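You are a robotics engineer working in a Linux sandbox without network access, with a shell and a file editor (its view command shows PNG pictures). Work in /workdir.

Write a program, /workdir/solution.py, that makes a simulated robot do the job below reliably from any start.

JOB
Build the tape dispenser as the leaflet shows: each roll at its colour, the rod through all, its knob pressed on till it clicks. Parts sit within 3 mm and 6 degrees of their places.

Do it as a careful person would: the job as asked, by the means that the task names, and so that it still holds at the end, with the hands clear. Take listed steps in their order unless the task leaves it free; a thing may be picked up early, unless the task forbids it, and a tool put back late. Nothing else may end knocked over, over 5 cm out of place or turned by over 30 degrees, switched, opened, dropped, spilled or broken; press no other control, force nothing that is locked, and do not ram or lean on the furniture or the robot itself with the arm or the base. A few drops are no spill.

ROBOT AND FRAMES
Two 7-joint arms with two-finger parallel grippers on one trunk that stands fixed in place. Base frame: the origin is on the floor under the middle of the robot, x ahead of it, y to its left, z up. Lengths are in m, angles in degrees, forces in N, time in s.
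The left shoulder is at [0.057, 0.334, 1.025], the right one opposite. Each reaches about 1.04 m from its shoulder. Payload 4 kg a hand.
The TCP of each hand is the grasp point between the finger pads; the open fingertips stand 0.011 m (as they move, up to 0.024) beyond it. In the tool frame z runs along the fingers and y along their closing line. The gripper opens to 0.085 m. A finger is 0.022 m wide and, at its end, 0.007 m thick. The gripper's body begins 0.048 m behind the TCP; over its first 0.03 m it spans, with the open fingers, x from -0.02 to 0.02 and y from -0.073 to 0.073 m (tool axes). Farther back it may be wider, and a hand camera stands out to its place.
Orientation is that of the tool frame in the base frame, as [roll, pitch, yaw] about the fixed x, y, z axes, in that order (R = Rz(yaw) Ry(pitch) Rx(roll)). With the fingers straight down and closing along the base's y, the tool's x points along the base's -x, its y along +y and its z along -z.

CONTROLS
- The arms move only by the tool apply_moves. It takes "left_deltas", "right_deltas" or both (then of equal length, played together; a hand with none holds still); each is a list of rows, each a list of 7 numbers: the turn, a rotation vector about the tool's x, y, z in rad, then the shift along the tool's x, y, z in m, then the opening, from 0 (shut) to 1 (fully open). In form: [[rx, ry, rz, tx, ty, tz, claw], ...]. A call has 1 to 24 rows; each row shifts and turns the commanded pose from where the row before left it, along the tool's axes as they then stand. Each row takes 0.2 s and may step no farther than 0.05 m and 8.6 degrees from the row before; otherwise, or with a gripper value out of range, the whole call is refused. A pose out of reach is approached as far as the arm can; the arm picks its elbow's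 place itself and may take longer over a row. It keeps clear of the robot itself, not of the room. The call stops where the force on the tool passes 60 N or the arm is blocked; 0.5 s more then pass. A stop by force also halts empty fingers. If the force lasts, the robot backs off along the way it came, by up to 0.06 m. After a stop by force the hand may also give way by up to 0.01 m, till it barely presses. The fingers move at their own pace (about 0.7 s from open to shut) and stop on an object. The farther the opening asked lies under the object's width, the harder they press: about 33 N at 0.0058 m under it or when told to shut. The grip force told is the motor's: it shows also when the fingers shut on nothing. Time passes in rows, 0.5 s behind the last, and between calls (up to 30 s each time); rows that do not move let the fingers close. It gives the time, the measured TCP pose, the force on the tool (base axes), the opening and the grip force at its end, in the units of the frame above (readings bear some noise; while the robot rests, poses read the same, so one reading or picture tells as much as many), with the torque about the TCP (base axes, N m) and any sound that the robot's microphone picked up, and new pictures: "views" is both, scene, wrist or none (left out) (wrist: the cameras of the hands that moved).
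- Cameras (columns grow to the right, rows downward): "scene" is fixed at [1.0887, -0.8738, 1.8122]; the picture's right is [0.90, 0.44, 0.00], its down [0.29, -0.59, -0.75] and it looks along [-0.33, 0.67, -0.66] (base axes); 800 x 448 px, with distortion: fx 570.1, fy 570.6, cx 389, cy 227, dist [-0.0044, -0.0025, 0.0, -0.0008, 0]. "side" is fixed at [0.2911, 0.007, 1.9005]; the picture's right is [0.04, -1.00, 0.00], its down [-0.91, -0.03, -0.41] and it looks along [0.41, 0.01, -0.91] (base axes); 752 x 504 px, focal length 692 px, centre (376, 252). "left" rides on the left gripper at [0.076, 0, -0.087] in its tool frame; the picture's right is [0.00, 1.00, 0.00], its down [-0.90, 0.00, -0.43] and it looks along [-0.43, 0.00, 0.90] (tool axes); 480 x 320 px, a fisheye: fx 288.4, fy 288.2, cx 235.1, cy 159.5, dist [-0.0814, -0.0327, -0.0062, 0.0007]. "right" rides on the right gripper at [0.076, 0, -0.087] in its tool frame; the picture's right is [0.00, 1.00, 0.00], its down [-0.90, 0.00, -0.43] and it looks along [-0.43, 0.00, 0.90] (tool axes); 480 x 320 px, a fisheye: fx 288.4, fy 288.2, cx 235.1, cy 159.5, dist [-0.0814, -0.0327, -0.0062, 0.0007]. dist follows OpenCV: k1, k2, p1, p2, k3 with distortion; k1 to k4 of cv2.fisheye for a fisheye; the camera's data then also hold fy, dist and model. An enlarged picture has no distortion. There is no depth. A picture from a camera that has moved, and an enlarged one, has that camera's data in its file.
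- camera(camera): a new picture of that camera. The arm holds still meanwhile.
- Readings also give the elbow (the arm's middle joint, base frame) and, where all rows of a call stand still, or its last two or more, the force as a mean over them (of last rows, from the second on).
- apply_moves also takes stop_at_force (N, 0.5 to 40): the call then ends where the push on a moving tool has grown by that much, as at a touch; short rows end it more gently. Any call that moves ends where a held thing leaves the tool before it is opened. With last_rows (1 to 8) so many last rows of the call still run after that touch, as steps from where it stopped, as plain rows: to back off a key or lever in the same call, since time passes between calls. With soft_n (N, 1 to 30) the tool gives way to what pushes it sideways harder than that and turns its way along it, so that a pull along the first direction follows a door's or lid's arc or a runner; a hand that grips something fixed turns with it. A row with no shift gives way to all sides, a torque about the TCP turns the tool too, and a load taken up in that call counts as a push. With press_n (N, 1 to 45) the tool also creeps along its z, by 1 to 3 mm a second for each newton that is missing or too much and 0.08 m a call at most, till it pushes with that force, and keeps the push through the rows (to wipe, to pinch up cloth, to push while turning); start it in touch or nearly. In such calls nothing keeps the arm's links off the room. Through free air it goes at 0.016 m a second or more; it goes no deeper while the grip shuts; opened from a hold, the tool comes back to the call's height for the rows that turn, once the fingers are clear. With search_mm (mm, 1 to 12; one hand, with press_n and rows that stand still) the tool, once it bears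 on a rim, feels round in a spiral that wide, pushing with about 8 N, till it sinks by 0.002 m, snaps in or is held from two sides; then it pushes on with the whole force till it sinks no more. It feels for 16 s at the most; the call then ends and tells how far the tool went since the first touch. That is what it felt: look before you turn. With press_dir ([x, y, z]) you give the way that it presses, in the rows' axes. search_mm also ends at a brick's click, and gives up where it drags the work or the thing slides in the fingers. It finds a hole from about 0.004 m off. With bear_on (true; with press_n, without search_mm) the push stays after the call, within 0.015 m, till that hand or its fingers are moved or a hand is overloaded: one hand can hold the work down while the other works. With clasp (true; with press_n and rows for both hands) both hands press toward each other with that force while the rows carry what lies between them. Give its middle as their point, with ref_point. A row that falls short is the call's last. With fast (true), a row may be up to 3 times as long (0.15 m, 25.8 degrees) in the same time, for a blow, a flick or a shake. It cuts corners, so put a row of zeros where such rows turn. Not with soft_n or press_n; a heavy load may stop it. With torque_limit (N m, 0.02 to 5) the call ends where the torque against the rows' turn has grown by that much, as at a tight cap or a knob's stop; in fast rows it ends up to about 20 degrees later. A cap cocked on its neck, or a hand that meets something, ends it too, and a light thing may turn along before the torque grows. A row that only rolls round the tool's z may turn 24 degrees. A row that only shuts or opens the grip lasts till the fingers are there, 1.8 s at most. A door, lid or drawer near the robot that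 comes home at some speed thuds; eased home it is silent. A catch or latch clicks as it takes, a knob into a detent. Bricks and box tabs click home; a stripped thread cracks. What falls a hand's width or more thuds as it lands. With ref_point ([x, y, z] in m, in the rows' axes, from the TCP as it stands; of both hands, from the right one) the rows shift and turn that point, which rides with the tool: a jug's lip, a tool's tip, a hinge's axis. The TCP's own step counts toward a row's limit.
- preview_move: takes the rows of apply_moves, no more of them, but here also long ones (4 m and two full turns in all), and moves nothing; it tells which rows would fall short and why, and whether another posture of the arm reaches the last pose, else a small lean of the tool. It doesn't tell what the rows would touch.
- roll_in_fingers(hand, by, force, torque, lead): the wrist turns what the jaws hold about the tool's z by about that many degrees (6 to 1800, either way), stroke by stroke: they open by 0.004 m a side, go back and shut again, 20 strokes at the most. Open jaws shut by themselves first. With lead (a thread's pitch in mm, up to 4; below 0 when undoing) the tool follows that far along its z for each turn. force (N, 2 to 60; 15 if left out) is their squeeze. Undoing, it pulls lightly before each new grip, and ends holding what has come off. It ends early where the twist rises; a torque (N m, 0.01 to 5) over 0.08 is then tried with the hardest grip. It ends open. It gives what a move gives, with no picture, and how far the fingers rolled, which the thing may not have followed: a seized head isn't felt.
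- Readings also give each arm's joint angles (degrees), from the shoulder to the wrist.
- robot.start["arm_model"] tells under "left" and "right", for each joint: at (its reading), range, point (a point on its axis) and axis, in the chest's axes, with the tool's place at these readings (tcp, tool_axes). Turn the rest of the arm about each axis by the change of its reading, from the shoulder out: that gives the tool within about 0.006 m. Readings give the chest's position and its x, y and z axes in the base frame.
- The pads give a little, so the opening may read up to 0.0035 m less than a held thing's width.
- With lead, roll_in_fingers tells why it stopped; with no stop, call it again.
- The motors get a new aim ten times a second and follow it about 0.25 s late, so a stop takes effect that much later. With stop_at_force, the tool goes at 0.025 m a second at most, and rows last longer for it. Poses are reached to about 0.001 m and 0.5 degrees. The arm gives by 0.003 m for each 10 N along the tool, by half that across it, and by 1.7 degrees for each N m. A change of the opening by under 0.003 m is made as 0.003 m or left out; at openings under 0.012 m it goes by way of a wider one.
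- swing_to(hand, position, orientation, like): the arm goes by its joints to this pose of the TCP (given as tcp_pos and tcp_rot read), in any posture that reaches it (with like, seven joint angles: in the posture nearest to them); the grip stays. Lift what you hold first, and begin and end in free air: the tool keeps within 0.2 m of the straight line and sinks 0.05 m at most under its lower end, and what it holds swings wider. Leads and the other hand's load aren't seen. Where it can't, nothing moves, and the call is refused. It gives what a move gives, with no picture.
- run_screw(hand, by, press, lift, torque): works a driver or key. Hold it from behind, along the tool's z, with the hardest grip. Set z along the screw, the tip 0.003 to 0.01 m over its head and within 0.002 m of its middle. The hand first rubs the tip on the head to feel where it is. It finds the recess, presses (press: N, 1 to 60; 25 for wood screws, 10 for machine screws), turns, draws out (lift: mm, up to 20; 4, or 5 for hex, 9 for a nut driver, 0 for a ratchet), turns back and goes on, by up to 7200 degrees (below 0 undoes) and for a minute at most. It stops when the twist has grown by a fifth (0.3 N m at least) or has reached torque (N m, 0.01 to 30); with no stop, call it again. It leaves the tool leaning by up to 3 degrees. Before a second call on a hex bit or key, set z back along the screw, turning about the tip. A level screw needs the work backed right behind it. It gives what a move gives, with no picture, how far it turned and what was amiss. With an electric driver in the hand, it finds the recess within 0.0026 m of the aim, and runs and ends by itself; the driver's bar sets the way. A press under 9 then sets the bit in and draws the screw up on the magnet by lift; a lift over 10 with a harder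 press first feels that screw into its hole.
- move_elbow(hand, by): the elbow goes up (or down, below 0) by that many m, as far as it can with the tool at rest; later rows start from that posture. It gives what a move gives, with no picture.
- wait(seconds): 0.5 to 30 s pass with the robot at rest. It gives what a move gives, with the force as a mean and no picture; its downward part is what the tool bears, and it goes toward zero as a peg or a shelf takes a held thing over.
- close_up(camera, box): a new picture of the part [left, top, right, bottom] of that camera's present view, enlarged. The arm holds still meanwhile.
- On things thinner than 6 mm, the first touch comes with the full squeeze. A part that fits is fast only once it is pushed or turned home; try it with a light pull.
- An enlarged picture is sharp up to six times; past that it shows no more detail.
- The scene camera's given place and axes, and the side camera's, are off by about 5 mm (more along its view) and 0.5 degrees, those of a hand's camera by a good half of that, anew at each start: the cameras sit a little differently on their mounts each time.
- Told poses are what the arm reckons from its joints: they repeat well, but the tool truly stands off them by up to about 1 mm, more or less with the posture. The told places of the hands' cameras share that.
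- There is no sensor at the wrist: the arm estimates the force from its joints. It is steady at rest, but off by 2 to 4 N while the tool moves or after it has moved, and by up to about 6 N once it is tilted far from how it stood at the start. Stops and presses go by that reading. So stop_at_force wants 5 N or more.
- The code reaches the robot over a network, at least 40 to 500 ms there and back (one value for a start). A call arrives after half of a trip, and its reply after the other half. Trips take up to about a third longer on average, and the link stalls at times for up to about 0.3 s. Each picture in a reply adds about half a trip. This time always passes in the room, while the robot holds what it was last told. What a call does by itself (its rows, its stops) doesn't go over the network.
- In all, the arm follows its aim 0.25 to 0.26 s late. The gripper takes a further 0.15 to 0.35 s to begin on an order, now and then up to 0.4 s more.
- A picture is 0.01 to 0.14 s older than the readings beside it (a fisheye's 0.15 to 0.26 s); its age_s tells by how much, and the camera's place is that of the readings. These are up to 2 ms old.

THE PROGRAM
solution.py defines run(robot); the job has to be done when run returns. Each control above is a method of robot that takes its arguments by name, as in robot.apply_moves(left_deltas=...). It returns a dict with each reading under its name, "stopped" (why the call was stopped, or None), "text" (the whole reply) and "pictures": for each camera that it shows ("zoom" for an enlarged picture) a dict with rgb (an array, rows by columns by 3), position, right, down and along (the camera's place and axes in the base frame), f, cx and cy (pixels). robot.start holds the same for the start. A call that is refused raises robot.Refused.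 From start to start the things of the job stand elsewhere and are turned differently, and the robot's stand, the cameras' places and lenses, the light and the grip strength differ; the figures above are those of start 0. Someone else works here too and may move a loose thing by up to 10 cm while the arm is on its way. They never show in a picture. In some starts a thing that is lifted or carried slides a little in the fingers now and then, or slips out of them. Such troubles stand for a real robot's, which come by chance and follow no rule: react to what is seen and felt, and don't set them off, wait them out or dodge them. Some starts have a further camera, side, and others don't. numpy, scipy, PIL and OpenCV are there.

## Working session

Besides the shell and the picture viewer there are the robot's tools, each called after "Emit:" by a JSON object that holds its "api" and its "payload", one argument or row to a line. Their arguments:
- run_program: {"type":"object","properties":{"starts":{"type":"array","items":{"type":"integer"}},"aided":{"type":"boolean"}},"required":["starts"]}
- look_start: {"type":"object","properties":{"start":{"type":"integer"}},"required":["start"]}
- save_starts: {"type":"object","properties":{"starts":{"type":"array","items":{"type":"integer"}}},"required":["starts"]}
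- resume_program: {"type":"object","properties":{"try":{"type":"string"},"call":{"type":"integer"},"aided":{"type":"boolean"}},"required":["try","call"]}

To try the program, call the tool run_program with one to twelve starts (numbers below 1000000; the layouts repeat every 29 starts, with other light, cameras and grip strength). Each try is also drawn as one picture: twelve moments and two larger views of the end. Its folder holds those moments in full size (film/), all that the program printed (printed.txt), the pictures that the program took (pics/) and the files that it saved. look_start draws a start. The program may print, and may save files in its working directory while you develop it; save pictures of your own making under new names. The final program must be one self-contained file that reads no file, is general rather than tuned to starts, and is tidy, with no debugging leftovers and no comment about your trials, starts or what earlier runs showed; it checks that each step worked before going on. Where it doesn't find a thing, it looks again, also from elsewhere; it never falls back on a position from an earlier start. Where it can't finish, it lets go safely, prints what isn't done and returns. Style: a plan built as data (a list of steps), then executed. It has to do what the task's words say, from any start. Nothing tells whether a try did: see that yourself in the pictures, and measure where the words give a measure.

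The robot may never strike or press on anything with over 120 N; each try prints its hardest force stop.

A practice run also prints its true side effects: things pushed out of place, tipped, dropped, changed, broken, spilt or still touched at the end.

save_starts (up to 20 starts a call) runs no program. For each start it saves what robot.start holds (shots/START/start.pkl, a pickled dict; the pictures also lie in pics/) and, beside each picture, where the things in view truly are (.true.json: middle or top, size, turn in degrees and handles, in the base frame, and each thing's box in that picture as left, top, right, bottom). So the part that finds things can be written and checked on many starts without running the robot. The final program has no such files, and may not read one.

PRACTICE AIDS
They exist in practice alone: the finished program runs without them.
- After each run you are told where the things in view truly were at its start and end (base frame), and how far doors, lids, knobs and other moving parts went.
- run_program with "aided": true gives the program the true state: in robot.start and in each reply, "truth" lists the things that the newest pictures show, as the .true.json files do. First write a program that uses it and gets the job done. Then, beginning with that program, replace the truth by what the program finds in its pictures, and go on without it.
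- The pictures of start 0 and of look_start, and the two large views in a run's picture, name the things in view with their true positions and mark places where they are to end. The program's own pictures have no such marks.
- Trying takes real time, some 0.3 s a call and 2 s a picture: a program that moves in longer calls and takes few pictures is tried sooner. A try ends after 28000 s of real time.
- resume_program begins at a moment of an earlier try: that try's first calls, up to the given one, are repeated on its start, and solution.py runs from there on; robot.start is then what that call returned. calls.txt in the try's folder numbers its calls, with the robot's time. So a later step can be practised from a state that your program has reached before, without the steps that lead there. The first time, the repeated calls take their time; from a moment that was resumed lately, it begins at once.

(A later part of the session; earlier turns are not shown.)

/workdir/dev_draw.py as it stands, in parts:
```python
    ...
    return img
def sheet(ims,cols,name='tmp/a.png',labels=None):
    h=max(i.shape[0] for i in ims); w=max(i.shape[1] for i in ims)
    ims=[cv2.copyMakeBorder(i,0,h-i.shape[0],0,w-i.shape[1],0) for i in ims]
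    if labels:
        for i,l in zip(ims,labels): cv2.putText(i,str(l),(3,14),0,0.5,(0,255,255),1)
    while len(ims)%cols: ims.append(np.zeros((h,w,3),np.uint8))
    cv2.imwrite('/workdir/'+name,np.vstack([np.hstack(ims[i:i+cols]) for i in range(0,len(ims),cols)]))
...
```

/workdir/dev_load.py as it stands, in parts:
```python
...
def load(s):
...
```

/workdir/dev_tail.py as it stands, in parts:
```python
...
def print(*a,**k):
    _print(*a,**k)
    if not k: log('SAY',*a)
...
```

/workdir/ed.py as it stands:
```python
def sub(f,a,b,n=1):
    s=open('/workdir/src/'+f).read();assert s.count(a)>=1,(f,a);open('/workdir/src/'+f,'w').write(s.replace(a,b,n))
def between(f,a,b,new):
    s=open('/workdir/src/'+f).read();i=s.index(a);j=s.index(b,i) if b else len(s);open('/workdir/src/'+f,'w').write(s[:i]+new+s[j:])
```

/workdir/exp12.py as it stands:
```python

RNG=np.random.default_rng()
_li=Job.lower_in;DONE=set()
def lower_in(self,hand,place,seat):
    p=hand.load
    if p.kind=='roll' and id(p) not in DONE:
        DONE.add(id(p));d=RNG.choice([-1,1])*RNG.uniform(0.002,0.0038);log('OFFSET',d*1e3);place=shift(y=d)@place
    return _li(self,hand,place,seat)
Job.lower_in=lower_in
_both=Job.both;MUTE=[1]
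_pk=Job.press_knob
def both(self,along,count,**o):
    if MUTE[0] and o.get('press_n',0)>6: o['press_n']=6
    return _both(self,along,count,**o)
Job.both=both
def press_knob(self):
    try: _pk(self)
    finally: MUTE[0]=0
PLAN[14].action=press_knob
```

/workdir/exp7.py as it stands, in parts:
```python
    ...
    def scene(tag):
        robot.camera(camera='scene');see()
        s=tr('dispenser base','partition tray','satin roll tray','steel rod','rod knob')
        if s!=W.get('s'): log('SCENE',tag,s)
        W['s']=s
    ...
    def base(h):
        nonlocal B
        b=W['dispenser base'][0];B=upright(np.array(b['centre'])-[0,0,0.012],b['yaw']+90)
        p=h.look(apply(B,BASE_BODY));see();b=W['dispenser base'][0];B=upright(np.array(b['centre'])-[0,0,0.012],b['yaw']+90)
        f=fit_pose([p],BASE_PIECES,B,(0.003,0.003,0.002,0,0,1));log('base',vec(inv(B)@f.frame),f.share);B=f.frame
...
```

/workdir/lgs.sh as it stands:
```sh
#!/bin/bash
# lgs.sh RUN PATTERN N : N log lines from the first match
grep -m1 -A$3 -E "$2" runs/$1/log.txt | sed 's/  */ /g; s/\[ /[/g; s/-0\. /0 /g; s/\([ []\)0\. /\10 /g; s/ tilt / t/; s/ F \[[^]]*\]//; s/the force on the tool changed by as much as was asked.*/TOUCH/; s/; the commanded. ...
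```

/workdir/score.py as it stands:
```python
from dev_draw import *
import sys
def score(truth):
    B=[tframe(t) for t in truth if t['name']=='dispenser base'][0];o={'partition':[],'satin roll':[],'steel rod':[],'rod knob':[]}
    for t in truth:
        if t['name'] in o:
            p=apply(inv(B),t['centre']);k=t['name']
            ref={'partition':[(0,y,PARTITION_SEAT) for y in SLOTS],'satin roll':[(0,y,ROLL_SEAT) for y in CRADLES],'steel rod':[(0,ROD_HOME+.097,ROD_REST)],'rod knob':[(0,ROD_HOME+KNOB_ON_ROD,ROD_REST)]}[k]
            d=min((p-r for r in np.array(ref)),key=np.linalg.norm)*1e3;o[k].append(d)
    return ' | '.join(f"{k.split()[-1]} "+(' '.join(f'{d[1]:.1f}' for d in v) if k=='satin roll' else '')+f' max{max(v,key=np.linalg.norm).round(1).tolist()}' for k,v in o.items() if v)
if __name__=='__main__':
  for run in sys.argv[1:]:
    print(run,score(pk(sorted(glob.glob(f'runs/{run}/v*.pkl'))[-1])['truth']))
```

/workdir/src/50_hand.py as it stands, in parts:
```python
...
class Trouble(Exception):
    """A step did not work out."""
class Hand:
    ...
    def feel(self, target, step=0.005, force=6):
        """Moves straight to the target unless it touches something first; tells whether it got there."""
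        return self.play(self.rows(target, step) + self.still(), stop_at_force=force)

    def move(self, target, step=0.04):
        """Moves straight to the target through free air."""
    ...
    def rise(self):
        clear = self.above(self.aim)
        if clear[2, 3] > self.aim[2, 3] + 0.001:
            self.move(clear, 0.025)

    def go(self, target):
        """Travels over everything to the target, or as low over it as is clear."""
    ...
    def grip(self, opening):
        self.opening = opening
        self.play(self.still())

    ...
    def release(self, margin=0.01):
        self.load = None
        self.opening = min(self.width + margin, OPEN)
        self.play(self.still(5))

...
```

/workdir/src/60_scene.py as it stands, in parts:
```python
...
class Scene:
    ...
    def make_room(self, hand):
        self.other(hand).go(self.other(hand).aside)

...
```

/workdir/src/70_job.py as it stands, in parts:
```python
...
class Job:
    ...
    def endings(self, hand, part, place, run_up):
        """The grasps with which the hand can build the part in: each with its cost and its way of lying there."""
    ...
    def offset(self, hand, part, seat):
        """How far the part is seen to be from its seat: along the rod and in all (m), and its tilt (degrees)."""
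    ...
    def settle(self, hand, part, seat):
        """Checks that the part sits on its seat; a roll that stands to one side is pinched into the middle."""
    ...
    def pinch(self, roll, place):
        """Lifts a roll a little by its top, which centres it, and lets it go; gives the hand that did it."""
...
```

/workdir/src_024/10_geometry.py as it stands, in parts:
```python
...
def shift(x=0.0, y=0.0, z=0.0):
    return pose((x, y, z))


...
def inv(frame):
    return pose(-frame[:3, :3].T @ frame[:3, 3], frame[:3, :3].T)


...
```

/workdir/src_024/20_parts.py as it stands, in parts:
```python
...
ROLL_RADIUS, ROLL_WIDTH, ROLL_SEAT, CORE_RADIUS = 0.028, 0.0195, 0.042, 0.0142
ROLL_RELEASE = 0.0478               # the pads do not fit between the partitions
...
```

```bash
cd /workdir && python score.py 026_start23 026_start22 026_start19; for r in 23 22 19; do echo == $r; grep -E "OFFSET|offset roll|SAY" runs/026_start$r/log.txt | sed 's/  */ /g' | cut -c1-120 | head -24; done
```

```text
026_start23 partition  max[-0.5, -0.8, 0.0] | roll 0.3 -2.3 -1.0 -0.7 -1.3 max[-0.5, -2.3, 0.0] | rod  max[-1.4, -0.1, 0.0] | knob  max[-1.6, -0.0, 0.0]
026_start22 partition  max[-0.2, 0.7, 0.0] | roll -1.4 0.4 2.2 -0.4 1.4 max[0.3, 2.2, 0.0] | rod  max[-0.5, -1.7, 0.0] | knob  max[1.3, -1.7, 0.0]
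026_start19 partition  max[-1.5, -0.8, 0.0] | roll 0.6 1.3 1.0 -2.3 0.4 max[-0.4, -2.3, 0.0] | rod  max[-0.9, -2.3, 0.0] | knob  max[-1.8, -2.3, 0.0]
== 23
OFFSET 2.15540817638637
 #168 f63 v[53] offset roll 0.99/0.95/127 d [-0.2 3.3 1.2 -0.2 0. 0. ] err [ 0.4 -0.4 1.4] yaw -0.2 tilt 4
 #178 f64 v[54] offset roll 0.93/0.61/119 d [ 0.1 2.1 0.8 -0.2 0. -0.1] err [ 0.9 -0.5 0.9] yaw -0.3 tilt 5
 #186 f65 v[55] offset roll 0.93/0.67/119 d [ 0.1 1.5 1. 0.1 -0. -0. ] err [ 0.9 -0.2 1.1] yaw -0.2 tilt 5
OFFSET -2.4241365196735547
 #205 f72 v[60] offset roll 1.00/1.00/128 d [ 0.1 -2.3 1. 0. -0. -0.1] err [-0.2 -0.1 1.3] yaw -0.2 tilt 2
 #215 f73 v[61] offset roll 0.98/0.93/126 d [ 0.4 -1.5 0.9 -0.1 0. 0.1] err [ 0.1 -0.3 1.3] yaw -0.0 tilt 3
OFFSET -2.432511213625488
 #234 f80 v[66] offset roll 0.99/0.96/127 d [-0.1 -2. 0.5 0.1 -0. 0. ] err [ 0.6 -0.3 1.2] yaw -0.1 tilt 4
 #244 f81 v[67] offset roll 0.97/0.86/124 d [ 0.2 -1.5 0.4 -0.1 -0. 0. ] err [0.8 0.3 1. ] yaw -0.1 tilt 7
OFFSET -2.6799505964440464
 #265 f89 v[73] offset roll 1.00/1.00/128 d [-0.1 -2.1 1.2 0. 0. -0. ] err [ 0.6 -0.5 1.4] yaw -0.1 tilt 7
 #275 f90 v[74] offset roll 1.00/1.00/128 d [ 0.2 -1.3 1.2 0.1 0. -0. ] err [0.7 0.4 1.4] yaw -0.1 tilt 7
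OFFSET -3.7872192118832877
 #302 f101 v[81] offset roll 0.96/0.91/123 d [ 0.2 -3.2 0.3 -0.1 0. 0.1] err [0.5 0. 0.8] yaw -0.0 tilt 1
 #312 f102 v[82] offset roll 0.98/0.93/126 d [ 0.3 -1.8 1. 0. 0. 0.1] err [ 0.5 -0.5 1.4] yaw -0.0 tilt 2
SAY knob pressed till it clicks: the knob did not click
 #422 f127 v[106] offset roll 1.00/1.00/127 d [-0. -1.8 0.7 -0. 0. -0.1] err [0.4 0.3 1.2] yaw -0.1 tilt 4
 #431 f128 v[107] offset roll 0.99/0.96/127 d [-0.7 1.3 0.7 -2.3 0. -4.6] err [0.3 0.3 0.2] yaw 0.4 tilt 5
 #440 f129 v[108] offset roll 0.99/0.96/127 d [-0. -0.6 0. 0.1 0. 0. ] err [0.2 0.5 0.6] yaw 0.0 tilt 7
 #444 f131 v[110] offset roll 1.00/1.00/127 d [ 0. -0.5 0.3 -0.3 0. -0.7] err [ 0.4 -0.3 0.9] yaw 0.2 tilt 7
 #448 f133 v[112] offset roll 0.98/0.90/125 d [-0.1 -1.2 0.6 -0.1 0. -0. ] err [ 0.6 -0.6 1.2] yaw -0.1 tilt 7
 #452 f135 v[114] offset roll 0.99/0.94/126 d [-0.3 -1.4 -0. -0.3 -0. 0. ] err [0.8 0.1 0.6] yaw -0.0 tilt 8
 #456 f137 v[116] offset roll 1.00/1.00/127 d [-0.1 0.8 0.8 -0.5 -0. 0. ] err [0.5 0.2 1.4] yaw 0.0 tilt 7
== 22
SAY partition into slot 4: the partition slipped out of the left hand
OFFSET -3.1177650942597976
 #200 f77 v[67] offset roll 1.00/1.00/128 d [-0.3 -3. 0.3 0.2 -0. 0.1] err [-0.3 0.4 -0.8] yaw 0.6 tilt 7
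 #209 f78 v[68] offset roll 0.96/0.81/123 d [-0.3 -2.5 0.2 0.3 -0. 0.2] err [-0.1 0.8 -0.9] yaw 0.7 tilt 7
 #218 f79 v[69] offset roll 0.98/0.90/126 d [-0.1 -2. 0.6 1. -0. -1.4] err [ 0.3 0.3 -0.5] yaw 0.1 tilt 8
OFFSET -2.246678891919383
 #236 f86 v[74] offset roll 0.99/0.96/127 d [ 0.1 -1.5 0.3 -0.3 0. 0.8] err [ 0.1 0.2 -0.7] yaw 0.4 tilt 3
OFFSET 3.7211981065137536
 #262 f97 v[81] offset roll 0.98/0.93/125 d [-0.1 3.7 0.7 -0.3 0. -0.2] err [-0.2 0.9 -0.3] yaw 0.5 tilt 7
 #271 f98 v[82] offset roll 0.97/0.89/124 d [ 0.1 2.7 0.7 -0.5 0. 1.1] err [-0.3 -0.1 -0.4] yaw -0.3 tilt 7
 #280 f99 v[83] offset roll 0.98/0.94/126 d [-0.2 1.8 0.5 -0.1 0. -0.1] err [ 0.1 0.1 -0.5] yaw 0.6 tilt 8
OFFSET -2.7230940095518976
 #299 f106 v[88] offset roll 1.00/1.00/128 d [-0.1 -3.2 1.1 0.2 -0. -0. ] err [-0.2 1.6 2.3] yaw 0.6 tilt 7
 #309 f107 v[89] offset roll 1.00/1.00/128 d [ 0.4 -2.6 -1.8 0. -0. -0.1] err [-0.5 0. -0.6] yaw 0.5 tilt 7
 #318 f108 v[90] offset roll 1.00/1.00/128 d [ 0.7 -2.1 -1.5 -0. 0. -0.1] err [-0.1 0.4 -0.3] yaw 0.5 tilt 6
OFFSET 2.6767139069127674
 #337 f115 v[95] offset roll 1.00/1.00/128 d [ 0.1 2.9 0.8 -0.1 0. 0.3] err [-0.1 1.2 1.8] yaw -0.2 tilt 4
 #347 f116 v[96] offset roll 0.99/0.96/127 d [ 0.5 1.8 -1.1 -0.4 0. -0.6] err [-0.1 -0. -0.2] yaw -0.1 tilt 3
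SAY knob pressed till it clicks: the knob did not click
 #459 f143 v[123] offset roll 0.97/0.90/91 d [ 0.1 2.4 0.5 1. -0. 0.2] err [ 0. 0.7 -0.9] yaw 0.1 tilt 7
 #468 f144 v[124] offset roll 1.00/1.00/128 d [ 0.3 1.1 0.8 -0. 0. 0. ] err [-0.3 0.5 -0.5] yaw -0.0 tilt 8
 #472 f146 v[126] offset roll 1.00/1.00/93 d [-0.2 0. -0.1 0.4 -0. -0.2] err [-0. 1. -1.1] yaw -0.3 tilt 7
 #476 f148 v[128] offset roll 0.95/0.88/88 d [-0.2 2.2 0. 0.7 -0. 0.1] err [-0.1 0.7 -0.9] yaw -0.0 tilt 8
 #485 f149 v[129] offset roll 0.98/0.91/125 d [-0.3 1.5 0.2 0.1 -0. -0. ] err [-0.4 0.2 -0.8] yaw -0.2 tilt 8
== 19
OFFSET 2.374788632021584
 #167 f62 v[53] offset roll 0.98/0.92/126 d [-0.2 1.9 1.1 -0.2 -0. 0.1] err [-0.2 -0.3 1.1] yaw 0.1 tilt 2
 #177 f63 v[54] offset roll 0.98/0.90/126 d [ 0.7 0.9 1.3 -0.3 -0. 0.3] err [ 0.7 -0.4 1.3] yaw 0.3 tilt 2
OFFSET 2.057210645782587
 #196 f70 v[59] offset roll 0.99/0.96/127 d [-0.2 1.9 0.8 -0.1 -0. 0.1] err [-0.5 -0.8 0.8] yaw 0.2 tilt 7
 #206 f71 v[60] offset roll 0.99/0.91/127 d [0.7 2. 0.6 0. 0. 0.1] err [ 0.4 -0.7 0.7] yaw 0.1 tilt 7
OFFSET 3.3282861211891204
 #226 f78 v[65] offset roll 0.99/0.95/127 d [0.1 3.3 1.2 0. 0. 0. ] err [0.3 0.3 1.1] yaw 0.1 tilt 3
 #236 f79 v[66] offset roll 0.99/0.93/127 d [0.5 2.2 1.5 0.4 0. 1.2] err [0.6 0.2 1.4] yaw 0.3 tilt 1
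 #244 f80 v[67] offset roll 0.99/0.92/127 d [ 0.5 2.1 1.4 0.2 0. -0. ] err [0.6 0. 1.3] yaw 0.1 tilt 1
OFFSET -3.343485172937336
 #263 f87 v[72] offset roll 1.00/1.00/128 d [-0.3 -2.9 1.4 0. 0. 0.1] err [0.4 0.1 1.3] yaw 0.1 tilt 4
 #273 f88 v[73] offset roll 1.00/1.00/128 d [ 0.3 -2. 1.2 0. 0. -0.4] err [ 1. -0.1 1.1] yaw -0.4 tilt 4
OFFSET 2.2065150251652774
 #292 f95 v[78] offset roll 0.99/0.96/127 d [-0.1 1.5 1.6 -0.1 -0. -0.1] err [0. 0.1 1.6] yaw 0.0 tilt 5
SAY knob onto the rod: the knob is not where it was
SAY knob pressed till it clicks: the knob did not click
 #419 f126 v[110] offset roll 0.99/0.91/126 d [ 0.1 1.6 0.4 -0.3 -0. -0. ] err [ 0.3 -0.7 1. ] yaw 0.4 tilt 7
 #423 f128 v[112] offset roll 0.99/0.96/126 d [-0. -2.2 0.4 -0.1 -0. -0. ] err [ 0.7 -0.7 1. ] yaw 0.4 tilt 4
 #432 f129 v[113] offset roll 1.00/1.00/128 d [ 0.1 -1.6 0.5 0.3 0. -0.7] err [ 0.8 -0.1 1.1] yaw -0.3 tilt 4
 #436 f131 v[115] offset roll 0.96/0.78/122 d [-0.1 2.1 0.9 0.2 0. 0.1] err [ 0.2 -0.9 1.5] yaw 0.4 tilt 7
 #445 f132 v[116] offset roll 0.95/0.85/122 d [-0.1 1.4 0.4 0.3 0. 0.1] err [ 0.1 -0.6 1. ] yaw -0.6 tilt 7
 #449 f134 v[118] offset roll 0.98/0.92/125 d [-0. 1.5 -0.3 -0.3 -0. -0. ] err [ 0.6 -0.7 0.6] yaw 0.3 tilt 7
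 #453 f136 v[120] offset roll 0.99/0.96/126 d [-0.1 0.6 0.6 -0.4 -0. 0. ] err [ 1. -1. 1.3] yaw 0.4 tilt 7
```

```bash
cd /workdir && cat score.py; python score.py $(ls runs | grep -E "^02[2-6]") 2>&1 | sed 's/partition.*| rod/rod/' ; W=200 ./lgs.sh 026_start19 "did not click" 32 | grep -v "  #.*f1" | cut -c1-150
```

```text
from dev_draw import *
import sys
def score(truth):
    B=[tframe(t) for t in truth if t['name']=='dispenser base'][0];o={'partition':[],'satin roll':[],'steel rod':[],'rod knob':[]}
    for t in truth:
        if t['name'] in o:
            p=apply(inv(B),t['centre']);k=t['name']
            ref={'partition':[(0,y,PARTITION_SEAT) for y in SLOTS],'satin roll':[(0,y,ROLL_SEAT) for y in CRADLES],'steel rod':[(0,ROD_HOME+.097,ROD_REST)],'rod knob':[(0,ROD_HOME+KNOB_ON_ROD,ROD_REST)]}[k]
            d=min((p-r for r in np.array(ref)),key=np.linalg.norm)*1e3;o[k].append(d)
    return ' | '.join(f"{k.split()[-1]} "+(' '.join(f'{d[1]:.1f}' for d in v) if k=='satin roll' else '')+f' max{max(v,key=np.linalg.norm).round(1).tolist()}' for k,v in o.items() if v)
if __name__=='__main__':
  for run in sys.argv[1:]:
    print(run,score(pk(sorted(glob.glob(f'runs/{run}/v*.pkl'))[-1])['truth']))
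022_start10 rod  max[-67.5, -307.7, -22.0] | knob  max[-144.5, 105.7, -30.0]
022_start11 rod  max[-126.9, -242.4, -24.0] | knob  max[-47.4, 121.9, -30.0]
023_start10 rod  max[-4.2, -290.7, -33.0] | knob  max[-14.7, 15.9, -34.0]
023_start11 rod  max[-187.2, -244.6, -33.0] | knob  max[4.0, 11.3, -34.0]
023_start12 rod  max[-122.5, -272.4, -27.0] | knob  max[-5.7, 15.4, -34.0]
024_start12 rod  max[-1.3, -1.2, 0.0] | knob  max[-1.9, -0.9, 0.0]
024_start13 rod  max[-1.2, -0.2, 0.0] | knob  max[-1.7, -1.0, 0.0]
024_start14 rod  max[-0.5, -1.3, 0.0] | knob  max[0.6, -1.4, 0.0]
024_start15 rod  max[-1.8, -2.0, 0.0] | knob  max[-1.1, -1.8, 0.0]
024_start16 rod  max[-1.1, -0.2, 0.0] | knob  max[-2.4, -0.1, 0.0]
024_start17 rod  max[-1.2, -1.6, 0.0] | knob  max[-0.4, -1.5, 0.0]
024_start18 rod  max[-0.8, -1.2, 0.0] | knob  max[-0.6, -1.3, 0.0]
024_start9 rod  max[-0.3, -1.2, 0.0] | knob  max[0.8, -1.9, 0.0]
025_start19 rod  max[-107.7, -303.2, -27.0] | knob  max[-83.6, 100.3, -30.0]
025_start20 rod  max[-53.3, -243.1, -29.0] | knob  max[-71.5, 121.3, -30.0]
025_start21 rod  max[-1.8, 0.1, 0.0] | knob  max[-1.5, 0.2, 0.0]
025_start22 rod  max[0.4, -185.5, -5.0] | knob  max[-122.4, 69.3, -30.0]
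025_start23 rod  max[-127.5, -286.3, -27.0] | knob  max[-54.0, 123.5, -30.0]
025_start24 rod  max[-2.0, -0.3, 0.0] | knob  max[-1.0, -0.3, 0.0]
026_start19 rod  max[-0.9, -2.3, 0.0] | knob  max[-1.8, -2.3, 0.0]
026_start22 rod  max[-0.5, -1.7, 0.0] | knob  max[1.3, -1.7, 0.0]
026_start23 rod  max[-1.4, -0.1, 0.0] | knob  max[-1.6, -0.0, 0.0]
SAY knob pressed till it clicks: the knob did not click
 state 2
 #390 t692.7 apply l p [726.6 274.1 849.5] w 0.0401 q [2 60 11 46 -25 77 -79]
 #391 t694.5 apply r p [719.2 -58.2 850.5] w 0.0 q [29 64 49 58 -76 78 -70]
 #392 t696.0 apply r p [720.2 -38.1 850. ] w 0.0 q [30 65 48 56 -76 78 -72]
 #393 t698.0 apply r p [719.9 -37.8 801.1] w 0.0 q [30 68 46 57 -77 74 -69]
 #394 t698.9 apply r p [719.9 -37.8 801.2] w 0.0 q [30 68 46 57 -77 74 -69]
 #395 t701.1 apply r p [719.8 -22.4 800.5] w 0.0 q [31 69 47 56 -78 74 -70]
 #396 t702.6 apply l p [725.8 254.1 848.9] w 0.0401 q [3 60 11 46 -25 77 -80]
 #397 t704.6 apply l p [726.3 254.7 807. ] w 0.0401 q [3 62 11 49 -26 72 -78]
 #398 t706.2 apply l p [726.5 254.3 806.1] w 0.0 q [3 63 11 49 -26 71 -78]
 #399 t708.3 apply l p [726.1 240.1 806.8] w 0.0 q [5 62 11 49 -26 71 -80]
 #400 t710.7 apply l p [726.5 239.7 806.9] w 0.0 q [5 62 11 49 -26 71 -80]
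 #400 t710.7 apply r p [721.5 -23.3 800.7] w 0.0 q [31 69 47 56 -78 74 -71]
 #401 t713.0 apply l p [726.6 239.5 807. ] w 0.0 q [5 62 11 49 -26 71 -80]
 #401 t713.0 apply r p [722.9 -22.6 800.9] w 0.0 q [31 69 48 56 -77 73 -72]
 #402 t715.3 apply l p [726.9 238.2 807.4] w 0.0 q [6 62 11 49 -25 71 -81] heard: snap
 #402 t715.3 apply r p [724.1 -22.5 800.8] w 0.0 q [31 69 48 55 -77 73 -73] heard: snap
 #403 t717.1 apply l p [726.7 240.1 807.3] w 0.0 q [5 62 11 49 -26 71 -80]
 #403 t717.1 apply r p [722.5 -21.6 800.8] w 0.0 q [31 69 47 56 -77 73 -72]
 #404 t718.9 apply l p [726.4 238.4 807.3] w 0.0 q [5 62 11 49 -26 71 -80]
 #404 t718.9 apply r p [721.4 -23.4 800.5] w 0.0 q [31 69 47 56 -77 73 -71]
 #405 t721.4 apply l p [726.7 271.5 806.2] w 0.0 q [2 63 10 49 -26 72 -77]
 #405 t721.4 apply r p [719.6 -58.9 801.3] w 0.0 q [28 67 46 59 -77 74 -67]
STEP #405 last look at rod, rolls and knob
 #406 t723.2 apply l p [726.5 271.2 850.9] w 0.0 q [2 60 11 46 -25 77 -79]
 #407 t726.0 apply l p [603.4 365.8 940.5] w 0.0 q [-11 29 1 91 -18 50 -25]
 #408 t728.9 apply l p [480.2 460. 1030.1] w 0.0 q [-28 5 -4 110 -14 43 33]
 #409 t730.7 apply r p [719.2 -58.4 848. ] w 0.0598 q [29 64 48 58 -75 78 -70]
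 #410 t733.5 apply r p [684.2 -25.1 891.4] w 0.0598 q [41 63 56 45 -53 84 -58]
 #411 t736.6 apply r p [648.7 8. 934.9] w 0.0598 q [65 52 60 74 -41 53 -8]
 #412 f123 v[107] track_base base 0.97/0.91/443 d [-0.1 0.1 -0.1 0 0. 0.3] err [-0.4 -1. 0.4] yaw 0.4 t0
 #413 t738.1 apply r p [648.6 8. 934.7] w 0.0598 q [65 52 60 74 -41 53 -8]
```

```bash
cd /workdir && ls runs/026_start19/film | tail -5; ls start0/pics; python -c "
import json;d=json.load(open('shots/0/pics/000_side.true.json')) if __import__('os').path.exists('shots/0/pics/000_side.true.json') else None
print(str(d)[:1500])"; ls shots/0 shots/0/pics
```

```text
07_349s.png
08_434s.png
09_600s.png
10_705s.png
11_797s.png
000_left.json
000_left.png
000_right.json
000_right.png
000_scene.json
000_scene.png
000_side.json
000_side.png
{'time_s': 0.0, 'things': [{'name': 'dispenser base', 'centre': [0.756, 0.01, 0.752], 'size': [0.208, 0.104, 0.024], 'yaw': -94.0, 'tilt': 0, 'foot_top_z': [0.74, 0.764], 'box': [324, 250, 447, 320]}, {'name': 'partition', 'centre': [0.735, 0.405, 0.771], 'size': [0.006, 0.07, 0.054], 'yaw': -90.0, 'tilt': 0, 'foot_top_z': [0.744, 0.798], 'box': [152, 260, 170, 309]}, {'name': 'partition', 'centre': [0.735, 0.367, 0.771], 'size': [0.006, 0.07, 0.054], 'yaw': -90.0, 'tilt': 0, 'foot_top_z': [0.744, 0.798], 'box': [174, 261, 191, 309]}, {'name': 'partition', 'centre': [0.735, 0.329, 0.771], 'size': [0.006, 0.07, 0.054], 'yaw': -90.0, 'tilt': 0, 'foot_top_z': [0.744, 0.798], 'box': [196, 262, 212, 310]}, {'name': 'partition', 'centre': [0.735, 0.291, 0.771], 'size': [0.006, 0.07, 0.054], 'yaw': -90.0, 'tilt': 0, 'foot_top_z': [0.744, 0.798], 'box': [218, 262, 233, 311]}, {'name': 'partition', 'centre': [0.735, 0.253, 0.771], 'size': [0.006, 0.07, 0.054], 'yaw': -90.0, 'tilt': 0, 'foot_top_z':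 [0.744, 0.798], 'box': [241, 263, 254, 311]}, {'name': 'partition', 'centre': [0.735, 0.215, 0.771], 'size': [0.006, 0.07, 0.054], 'yaw': -90.0, 'tilt': 0, 'foot_top_z': [0.744, 0.798], 'box': [263, 264, 275, 312]}, {'name': 'satin roll', 'centre': [0.736, -0.313, 0.772], 'size': [0.02, 0.056, 0.056], 'yaw': -94.0, 'tilt': 3, 'foot_top_z': [0.743, 0.801], 'box': [562, 280, 582, 314]}, {'name': 'satin roll', 'centre': [0.748, -0.16, 0.772], 'size': [0.02, 0.056, 0.056], 'yaw': -94.0, 'tilt':
shots/0:
pics
start.pkl

shots/0/pics:
000_left.json
000_left.png
000_left.true.json
000_right.json
000_right.png
000_right.true.json
000_scene.json
000_scene.png
000_scene.true.json
000_side.json
000_side.png
000_side.true.json
```

View /workdir/runs/026_start19/film.png

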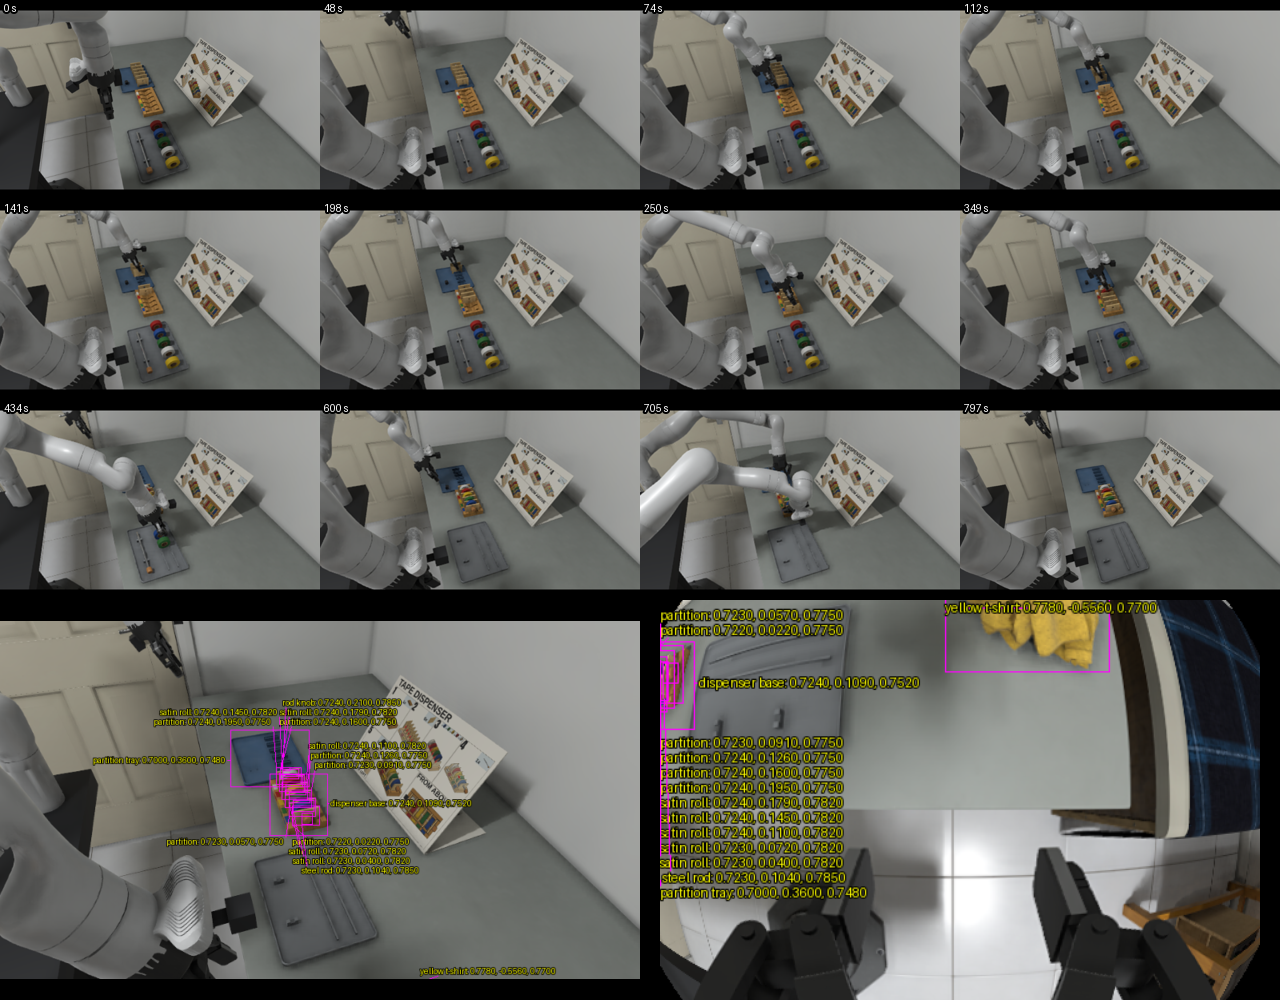

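```bash
cd /workdir && ls runs | head -12; for r in $(ls runs | head -4); do echo $r; ls runs/$r/pics | head -30 | tr '\n' ' '; echo; done
```

```text
003_start0
004_start0
005_start0
006_start1
006_start10
006_start2
006_start22
006_start4
006_start7
007_start0
008_start0
009_start0
003_start0
000_left.json 000_left.png 000_right.json 000_right.png 000_scene.json 000_scene.png 000_side.json 000_side.png 001_zoom.json 001_zoom.png 002_zoom.json 002_zoom.png 003_zoom.json 003_zoom.png 004_zoom.json 004_zoom.png 005_zoom.json 005_zoom.png 006_zoom.json 006_zoom.png 007_zoom.json 007_zoom.png 008_zoom.json 008_zoom.png 009_zoom.json 009_zoom.png 010_zoom.json 010_zoom.png 011_zoom.json 011_zoom.png 
004_start0
000_left.json 000_left.png 000_right.json 000_right.png 000_scene.json 000_scene.png 000_side.json 000_side.png 008_left.json 008_left.png 009_zoom.json 009_zoom.png 010_zoom.json 010_zoom.png 012_zoom.json 012_zoom.png 015_left.json 015_left.png 016_zoom.json 016_zoom.png 017_zoom.json 017_zoom.png 018_zoom.json 018_zoom.png 022_left.json 022_left.png 023_zoom.json 023_zoom.png 024_zoom.json 024_zoom.png 
005_start0
000_left.json 000_left.png 000_right.json 000_right.png 000_scene.json 000_scene.png 000_side.json 000_side.png 008_left.json 008_left.png 009_right.json 009_right.png 010_zoom.json 010_zoom.png 011_zoom.json 011_zoom.png 015_left.json 015_left.png 016_zoom.json 016_zoom.png 017_zoom.json 017_zoom.png 018_zoom.json 018_zoom.png 019_zoom.json 019_zoom.png 020_zoom.json 020_zoom.png 024_left.json 024_left.png 
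006_start1
000_left.json 000_left.png 000_right.json 000_right.png 000_scene.json 000_scene.png 000_side.json 000_side.png 007_left.json 007_left.png 008_zoom.json 008_zoom.png 009_zoom.json 009_zoom.png 010_right.json 010_right.png 011_zoom.json 011_zoom.png 012_zoom.json 012_zoom.png 016_left.json 016_left.png 017_zoom.json 017_zoom.png 020_left.json 020_left.png 021_zoom.json 021_zoom.png 025_left.json 025_left.png 
```

```bash
cd /workdir && python - <<'E'
import cv2,glob,numpy as np
fs=sorted(glob.glob('runs/003_start0/pics/*zoom.png'))[:24]
ims=[]
for f in fs:
    i=cv2.imread(f);k=240/max(i.shape[:2]);i=cv2.resize(i,None,fx=k,fy=k,interpolation=cv2.INTER_AREA);i=cv2.copyMakeBorder(i,0,240-i.shape[0],0,240-i.shape[1],0);cv2.putText(i,f[-12:-9],(3,14),0,.5,(0,255,255));ims.append(i)
while len(ims)%6: ims.append(ims[0]*0)
cv2.imwrite('tmp/a.png',np.vstack([np.hstack(ims[i:i+6]) for i in range(0,len(ims),6)]));print(len(fs))
E
```

```text
11
```

View /workdir/tmp/a.png

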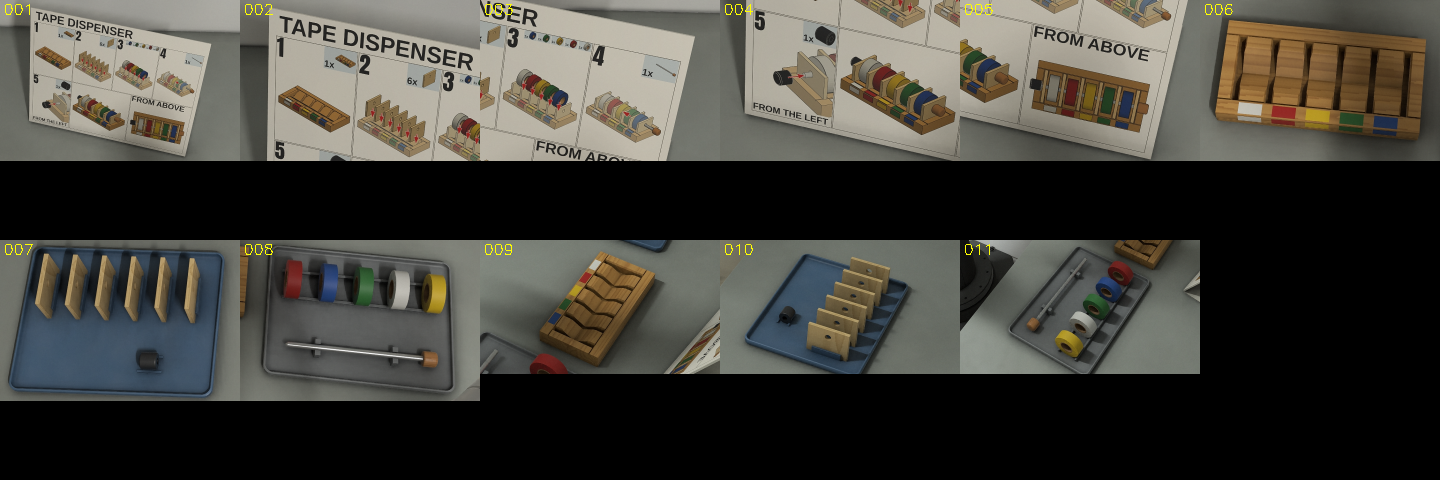

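```bash
cd /workdir && python - <<'E'
import json,numpy as np
d=json.load(open('runs/003_start0/pics/005_zoom.json'));print(d)
for c in ('side','scene'):
    t=json.load(open(f'shots/0/pics/000_{c}.true.json'))
    print([x for x in t['things'] if x['name'] not in('partition','satin roll')][3:])
E
```

```text
{'position': [0.2911, 0.007, 1.9005], 'right': [0.0352, -0.9994, 0.0], 'down': [-0.9095, -0.0321, -0.4145], 'along': [0.4142, 0.0146, -0.9101], 'f': 3489.5, 'cx': 179.4, 'cy': 640.1, 'age_s': 0.026}
[{'name': 'satin roll tray', 'centre': [0.701, -0.259, 0.749], 'size': [0.27, 0.2, 0.019], 'yaw': -94.0, 'tilt': 0, 'foot_top_z': [0.74, 0.759], 'box': [459, 260, 620, 384]}]
[{'name': 'satin roll tray', 'centre': [0.701, -0.259, 0.749], 'size': [0.27, 0.2, 0.019], 'yaw': -94.0, 'tilt': 0, 'foot_top_z': [0.74, 0.759], 'box': [283, 316, 425, 447]}]
```

View /workdir/runs/003_start0/pics/005_zoom.png

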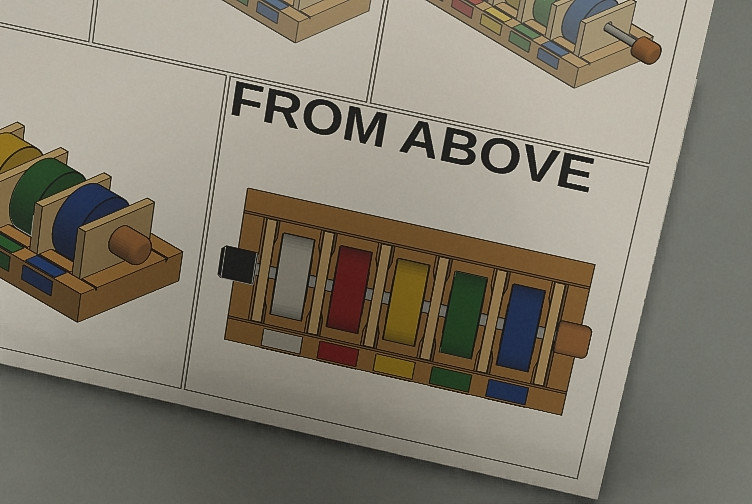

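```bash
cd /workdir && python - <<'E'
import cv2,numpy as np
i=cv2.imread('runs/003_start0/pics/005_zoom.png')
H=cv2.getPerspectiveTransform(np.float32([(248,188),(595,264),(562,415),(224,339)]),np.float32([(20,5),(228,5),(228,109),(20,109)])*6)
o=cv2.warpPerspective(i,H,(250*6,115*6),flags=cv2.INTER_CUBIC);o=cv2.convertScaleAbs(o,alpha=1.6)
for y in (-112.25+0,-90.25,-89.75,-83.75,83.75,89.75,109.75):
    x=int((124+y)*6);cv2.line(o,(x,200),(x,240),(0,0,255),1)
cv2.imwrite('tmp/a.png',o)
E
```

```text
(no output)
```

View /workdir/tmp/a.png

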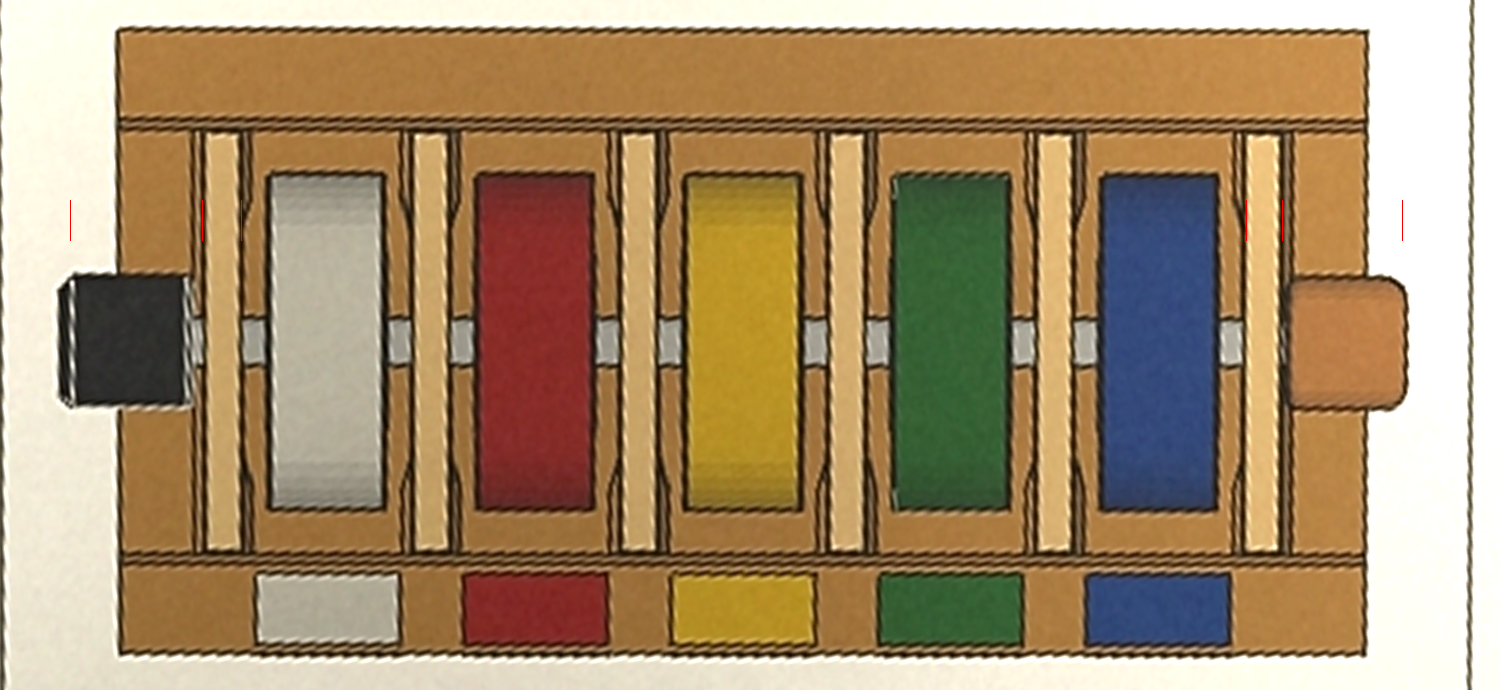

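```bash
cd /workdir && python - <<'E'
from ed import *
between('70_job.py','    def pinch(','    def seat_partition','''    def centre(self, roll, place):
        """Lifts a roll a little by its top and lets it go at the place; gives the hand that did it."""
        options = [(cost, hand, grasp) for hand in self.hands for cost, grasp, _ in self.endings(hand, roll, place, 0)]
        _, hand, grasp = min(options, key=lambda option: option[0])
        target, hand.opening = self.scene.base.frame @ place, grasp.opening
        tool = target @ shift(y=(inv(target) @ roll.frame)[1, 3]) @ grasp.tool
        self.scene.make_room(hand)
        hand.go(tool)
        hand.move(shift(z=0.015) @ tool)
        hand.feel(tool)
        hand.grip(0)
        hand.move(shift(z=0.004) @ tool)
        hand.move(shift(z=0.004) @ target @ grasp.tool)
        hand.release(0.006)
        return hand

''')
between('70_job.py','    def settle(','    def centre(','''    def settle(self, hand, part, seat):
        """Checks that the part sits on its seat; a roll that stands to one side is moved into the middle."""
        for corrections in range(3):
            hand.rise()
            hand.grip(0.06)
            along, distance, angle = self.offset(hand, part, seat)
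            if along < (0.0016 + 0.0003 * corrections if part.kind == "roll" else 0.003) and distance < 0.004 and angle < 5:
                part.frame, part.place = self.scene.base.frame @ seat, seat
                return
            if part.kind != "roll" or distance > 0.008 or corrections == 2:
                raise Trouble(f"the {part} does not sit in its place")
            hand = self.centre(part, shift(z=ROLL_RELEASE - ROLL_SEAT) @ seat)

''')
E
sed -i '/^_both=/,$d' exp12.py; ./mk.sh exp12.py
```

```text
1776 solution.py
```

Emit:
{"api": "run_program", "payload": {
  "starts": [25,26],
  "aided": true
}}

```text
start 25: the program ran to its end; ended at 1118 s after 589 calls; force stops 0; side effects: none; picture: runs/027_start25/film.png
truly, at the start (base frame, m): dispenser base middle [0.702, 0.179, 0.752], turned -85.0 degrees; partition middle [0.717, 0.558, 0.771], turned -104.0 degrees; partition middle [0.708, 0.521, 0.771], turned -104.0 degrees; partition middle [0.698, 0.484, 0.771], turned -104.0 degrees; partition middle [0.689, 0.447, 0.771], turned -104.0 degrees; partition middle [0.68, 0.41, 0.771], turned -104.0 degrees; partition middle [0.671, 0.374, 0.771], turned -104.0 degrees; satin roll middle [0.725, -0.146, 0.772], turned -93.0 degrees; satin roll middle [0.731, 0.007, 0.772], turned -93.0 degrees; satin roll middle [0.722, -0.197, 0.772], turned -93.0 degrees; satin roll middle [0.727, -0.095, 0.772], turned -93.0 degrees; satin roll middle [0.729, -0.044, 0.772], turned -93.0 degrees; steel rod middle [0.632, -0.092, 0.758], turned 177.0 degrees; rod knob middle [0.594, 0.443, 0.755], turned -14.0 degrees; partition tray middle [0.66, 0.474, 0.748], turned -104.0 degrees; yellow t-shirt middle [0.778, -0.456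, 0.77], its own corners (two of the hem, then the upper outer ends) [[0.767, -0.424, 0.749], [0.76, -0.45, 0.741], [0.692, -0.514, 0.741], [0.878, -0.429, 0.742]], the middle of its top edge [0.795, -0.5, 0.742], 21% lying open
truly, at the end (base frame, m): dispenser base middle [0.716, 0.182, 0.752], turned -83.0 degrees; partition middle [0.727, 0.096, 0.775], turned -83.0 degrees; partition middle [0.723, 0.131, 0.775], turned -83.0 degrees; partition middle [0.718, 0.165, 0.775], turned -83.0 degrees; partition middle [0.714, 0.2, 0.775], turned -83.0 degrees; partition middle [0.71, 0.234, 0.775], turned -83.0 degrees; partition middle [0.706, 0.268, 0.775], turned -83.0 degrees; satin roll middle [0.708, 0.251, 0.782], turned -83.0 degrees; satin roll middle [0.712, 0.217, 0.782], turned -83.0 degrees; satin roll middle [0.716, 0.182, 0.782], turned -83.0 degrees; satin roll middle [0.72, 0.146, 0.782], turned -83.0 degrees; satin roll middle [0.724, 0.113, 0.782], turned -83.0 degrees; steel rod middle [0.716, 0.179, 0.785], turned -173.0 degrees; rod knob middle [0.703, 0.284, 0.785], turned 7.0 degrees; partition tray middle [0.66, 0.474, 0.748], turned -104.0 degrees; yellow t-shirt middle [0.778, -0.456, 0.77], its own corners (two of the hem, then the upper outer ends) [[0.767, -0.424, 0.749], [0.76, -0.45, 0.741], [0.692, -0.514, 0.741], [0.878, -0.429, 0.742]], the middle of its top edge [0.795, -0.5, 0.742], 21% lying open
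partition into slot 1: the fingers did not close on the partition as they should
knob onto the rod: the knob is not where it was
The dispenser is built.

start 26: the program ran to its end; ended at 785 s after 391 calls; force stops 0; side effects: none; picture: runs/027_start26/film.png
truly, at the start (base frame, m): dispenser base middle [0.748, 0.005, 0.752], turned -87.0 degrees; partition middle [0.719, 0.353, 0.771], turned -90.0 degrees; partition middle [0.719, 0.315, 0.771], turned -90.0 degrees; partition middle [0.719, 0.277, 0.771], turned -90.0 degrees; partition middle [0.719, 0.239, 0.771], turned -90.0 degrees; partition middle [0.718, 0.201, 0.771], turned -90.0 degrees; partition middle [0.718, 0.163, 0.771], turned -90.0 degrees; satin roll middle [0.704, -0.326, 0.772], turned -89.0 degrees; satin roll middle [0.701, -0.173, 0.772], turned -89.0 degrees; satin roll middle [0.706, -0.377, 0.772], turned -89.0 degrees; satin roll middle [0.703, -0.275, 0.772], turned -89.0 degrees; satin roll middle [0.702, -0.224, 0.772], turned -89.0 degrees; steel rod middle [0.608, -0.278, 0.758], turned -179.0 degrees; rod knob middle [0.627, 0.212, 0.755], turned 0.0 degrees; partition tray middle [0.684, 0.258, 0.748], turned -90.0 degrees
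truly, at the end (base frame, m): dispenser base middle [0.753, 0.007, 0.752], turned -87.0 degrees; partition middle [0.756, -0.08, 0.775], turned -87.0 degrees; partition middle [0.755, -0.045, 0.775], turned -87.0 degrees; partition middle [0.754, -0.01, 0.775], turned -87.0 degrees; partition middle [0.752, 0.024, 0.775], turned -87.0 degrees; partition middle [0.75, 0.059, 0.775], turned -87.0 degrees; partition middle [0.748, 0.093, 0.775], turned -87.0 degrees; satin roll middle [0.749, 0.075, 0.782], turned -87.0 degrees; satin roll middle [0.751, 0.043, 0.782], turned -87.0 degrees; satin roll middle [0.753, 0.008, 0.782], turned -87.0 degrees; satin roll middle [0.754, -0.028, 0.782], turned -87.0 degrees; satin roll middle [0.702, -0.224, 0.772], turned -89.0 degrees; steel rod middle [0.608, -0.278, 0.758], turned -179.0 degrees; rod knob middle [0.627, 0.212, 0.755], turned 0.0 degrees; satin roll tray middle [0.665, -0.275, 0.749], turned -89.0 degrees; partition tray middle [0.684, 0.258, 0.748], turned -90.0 degrees
roll onto mark 4: the right hand did not get where it was sent
While clearing the right hand: the right hand did not get where it was sent
roll onto mark 4: the green roll cannot be gripped where it lies
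roll onto mark 4: the green roll cannot be gripped where it lies
roll onto mark 4: the green roll cannot be gripped where it lies
roll onto mark 4: the green roll cannot be gripped where it lies
roll onto mark 4: the green roll cannot be gripped where it lies
roll onto mark 4: the green roll cannot be gripped where it lies
roll onto mark 4: the green roll cannot be gripped where it lies
Not done: roll onto mark 4; roll onto mark 5; rod through all; knob onto the rod; knob pressed till it clicks; last look at rod, rolls and knob
```

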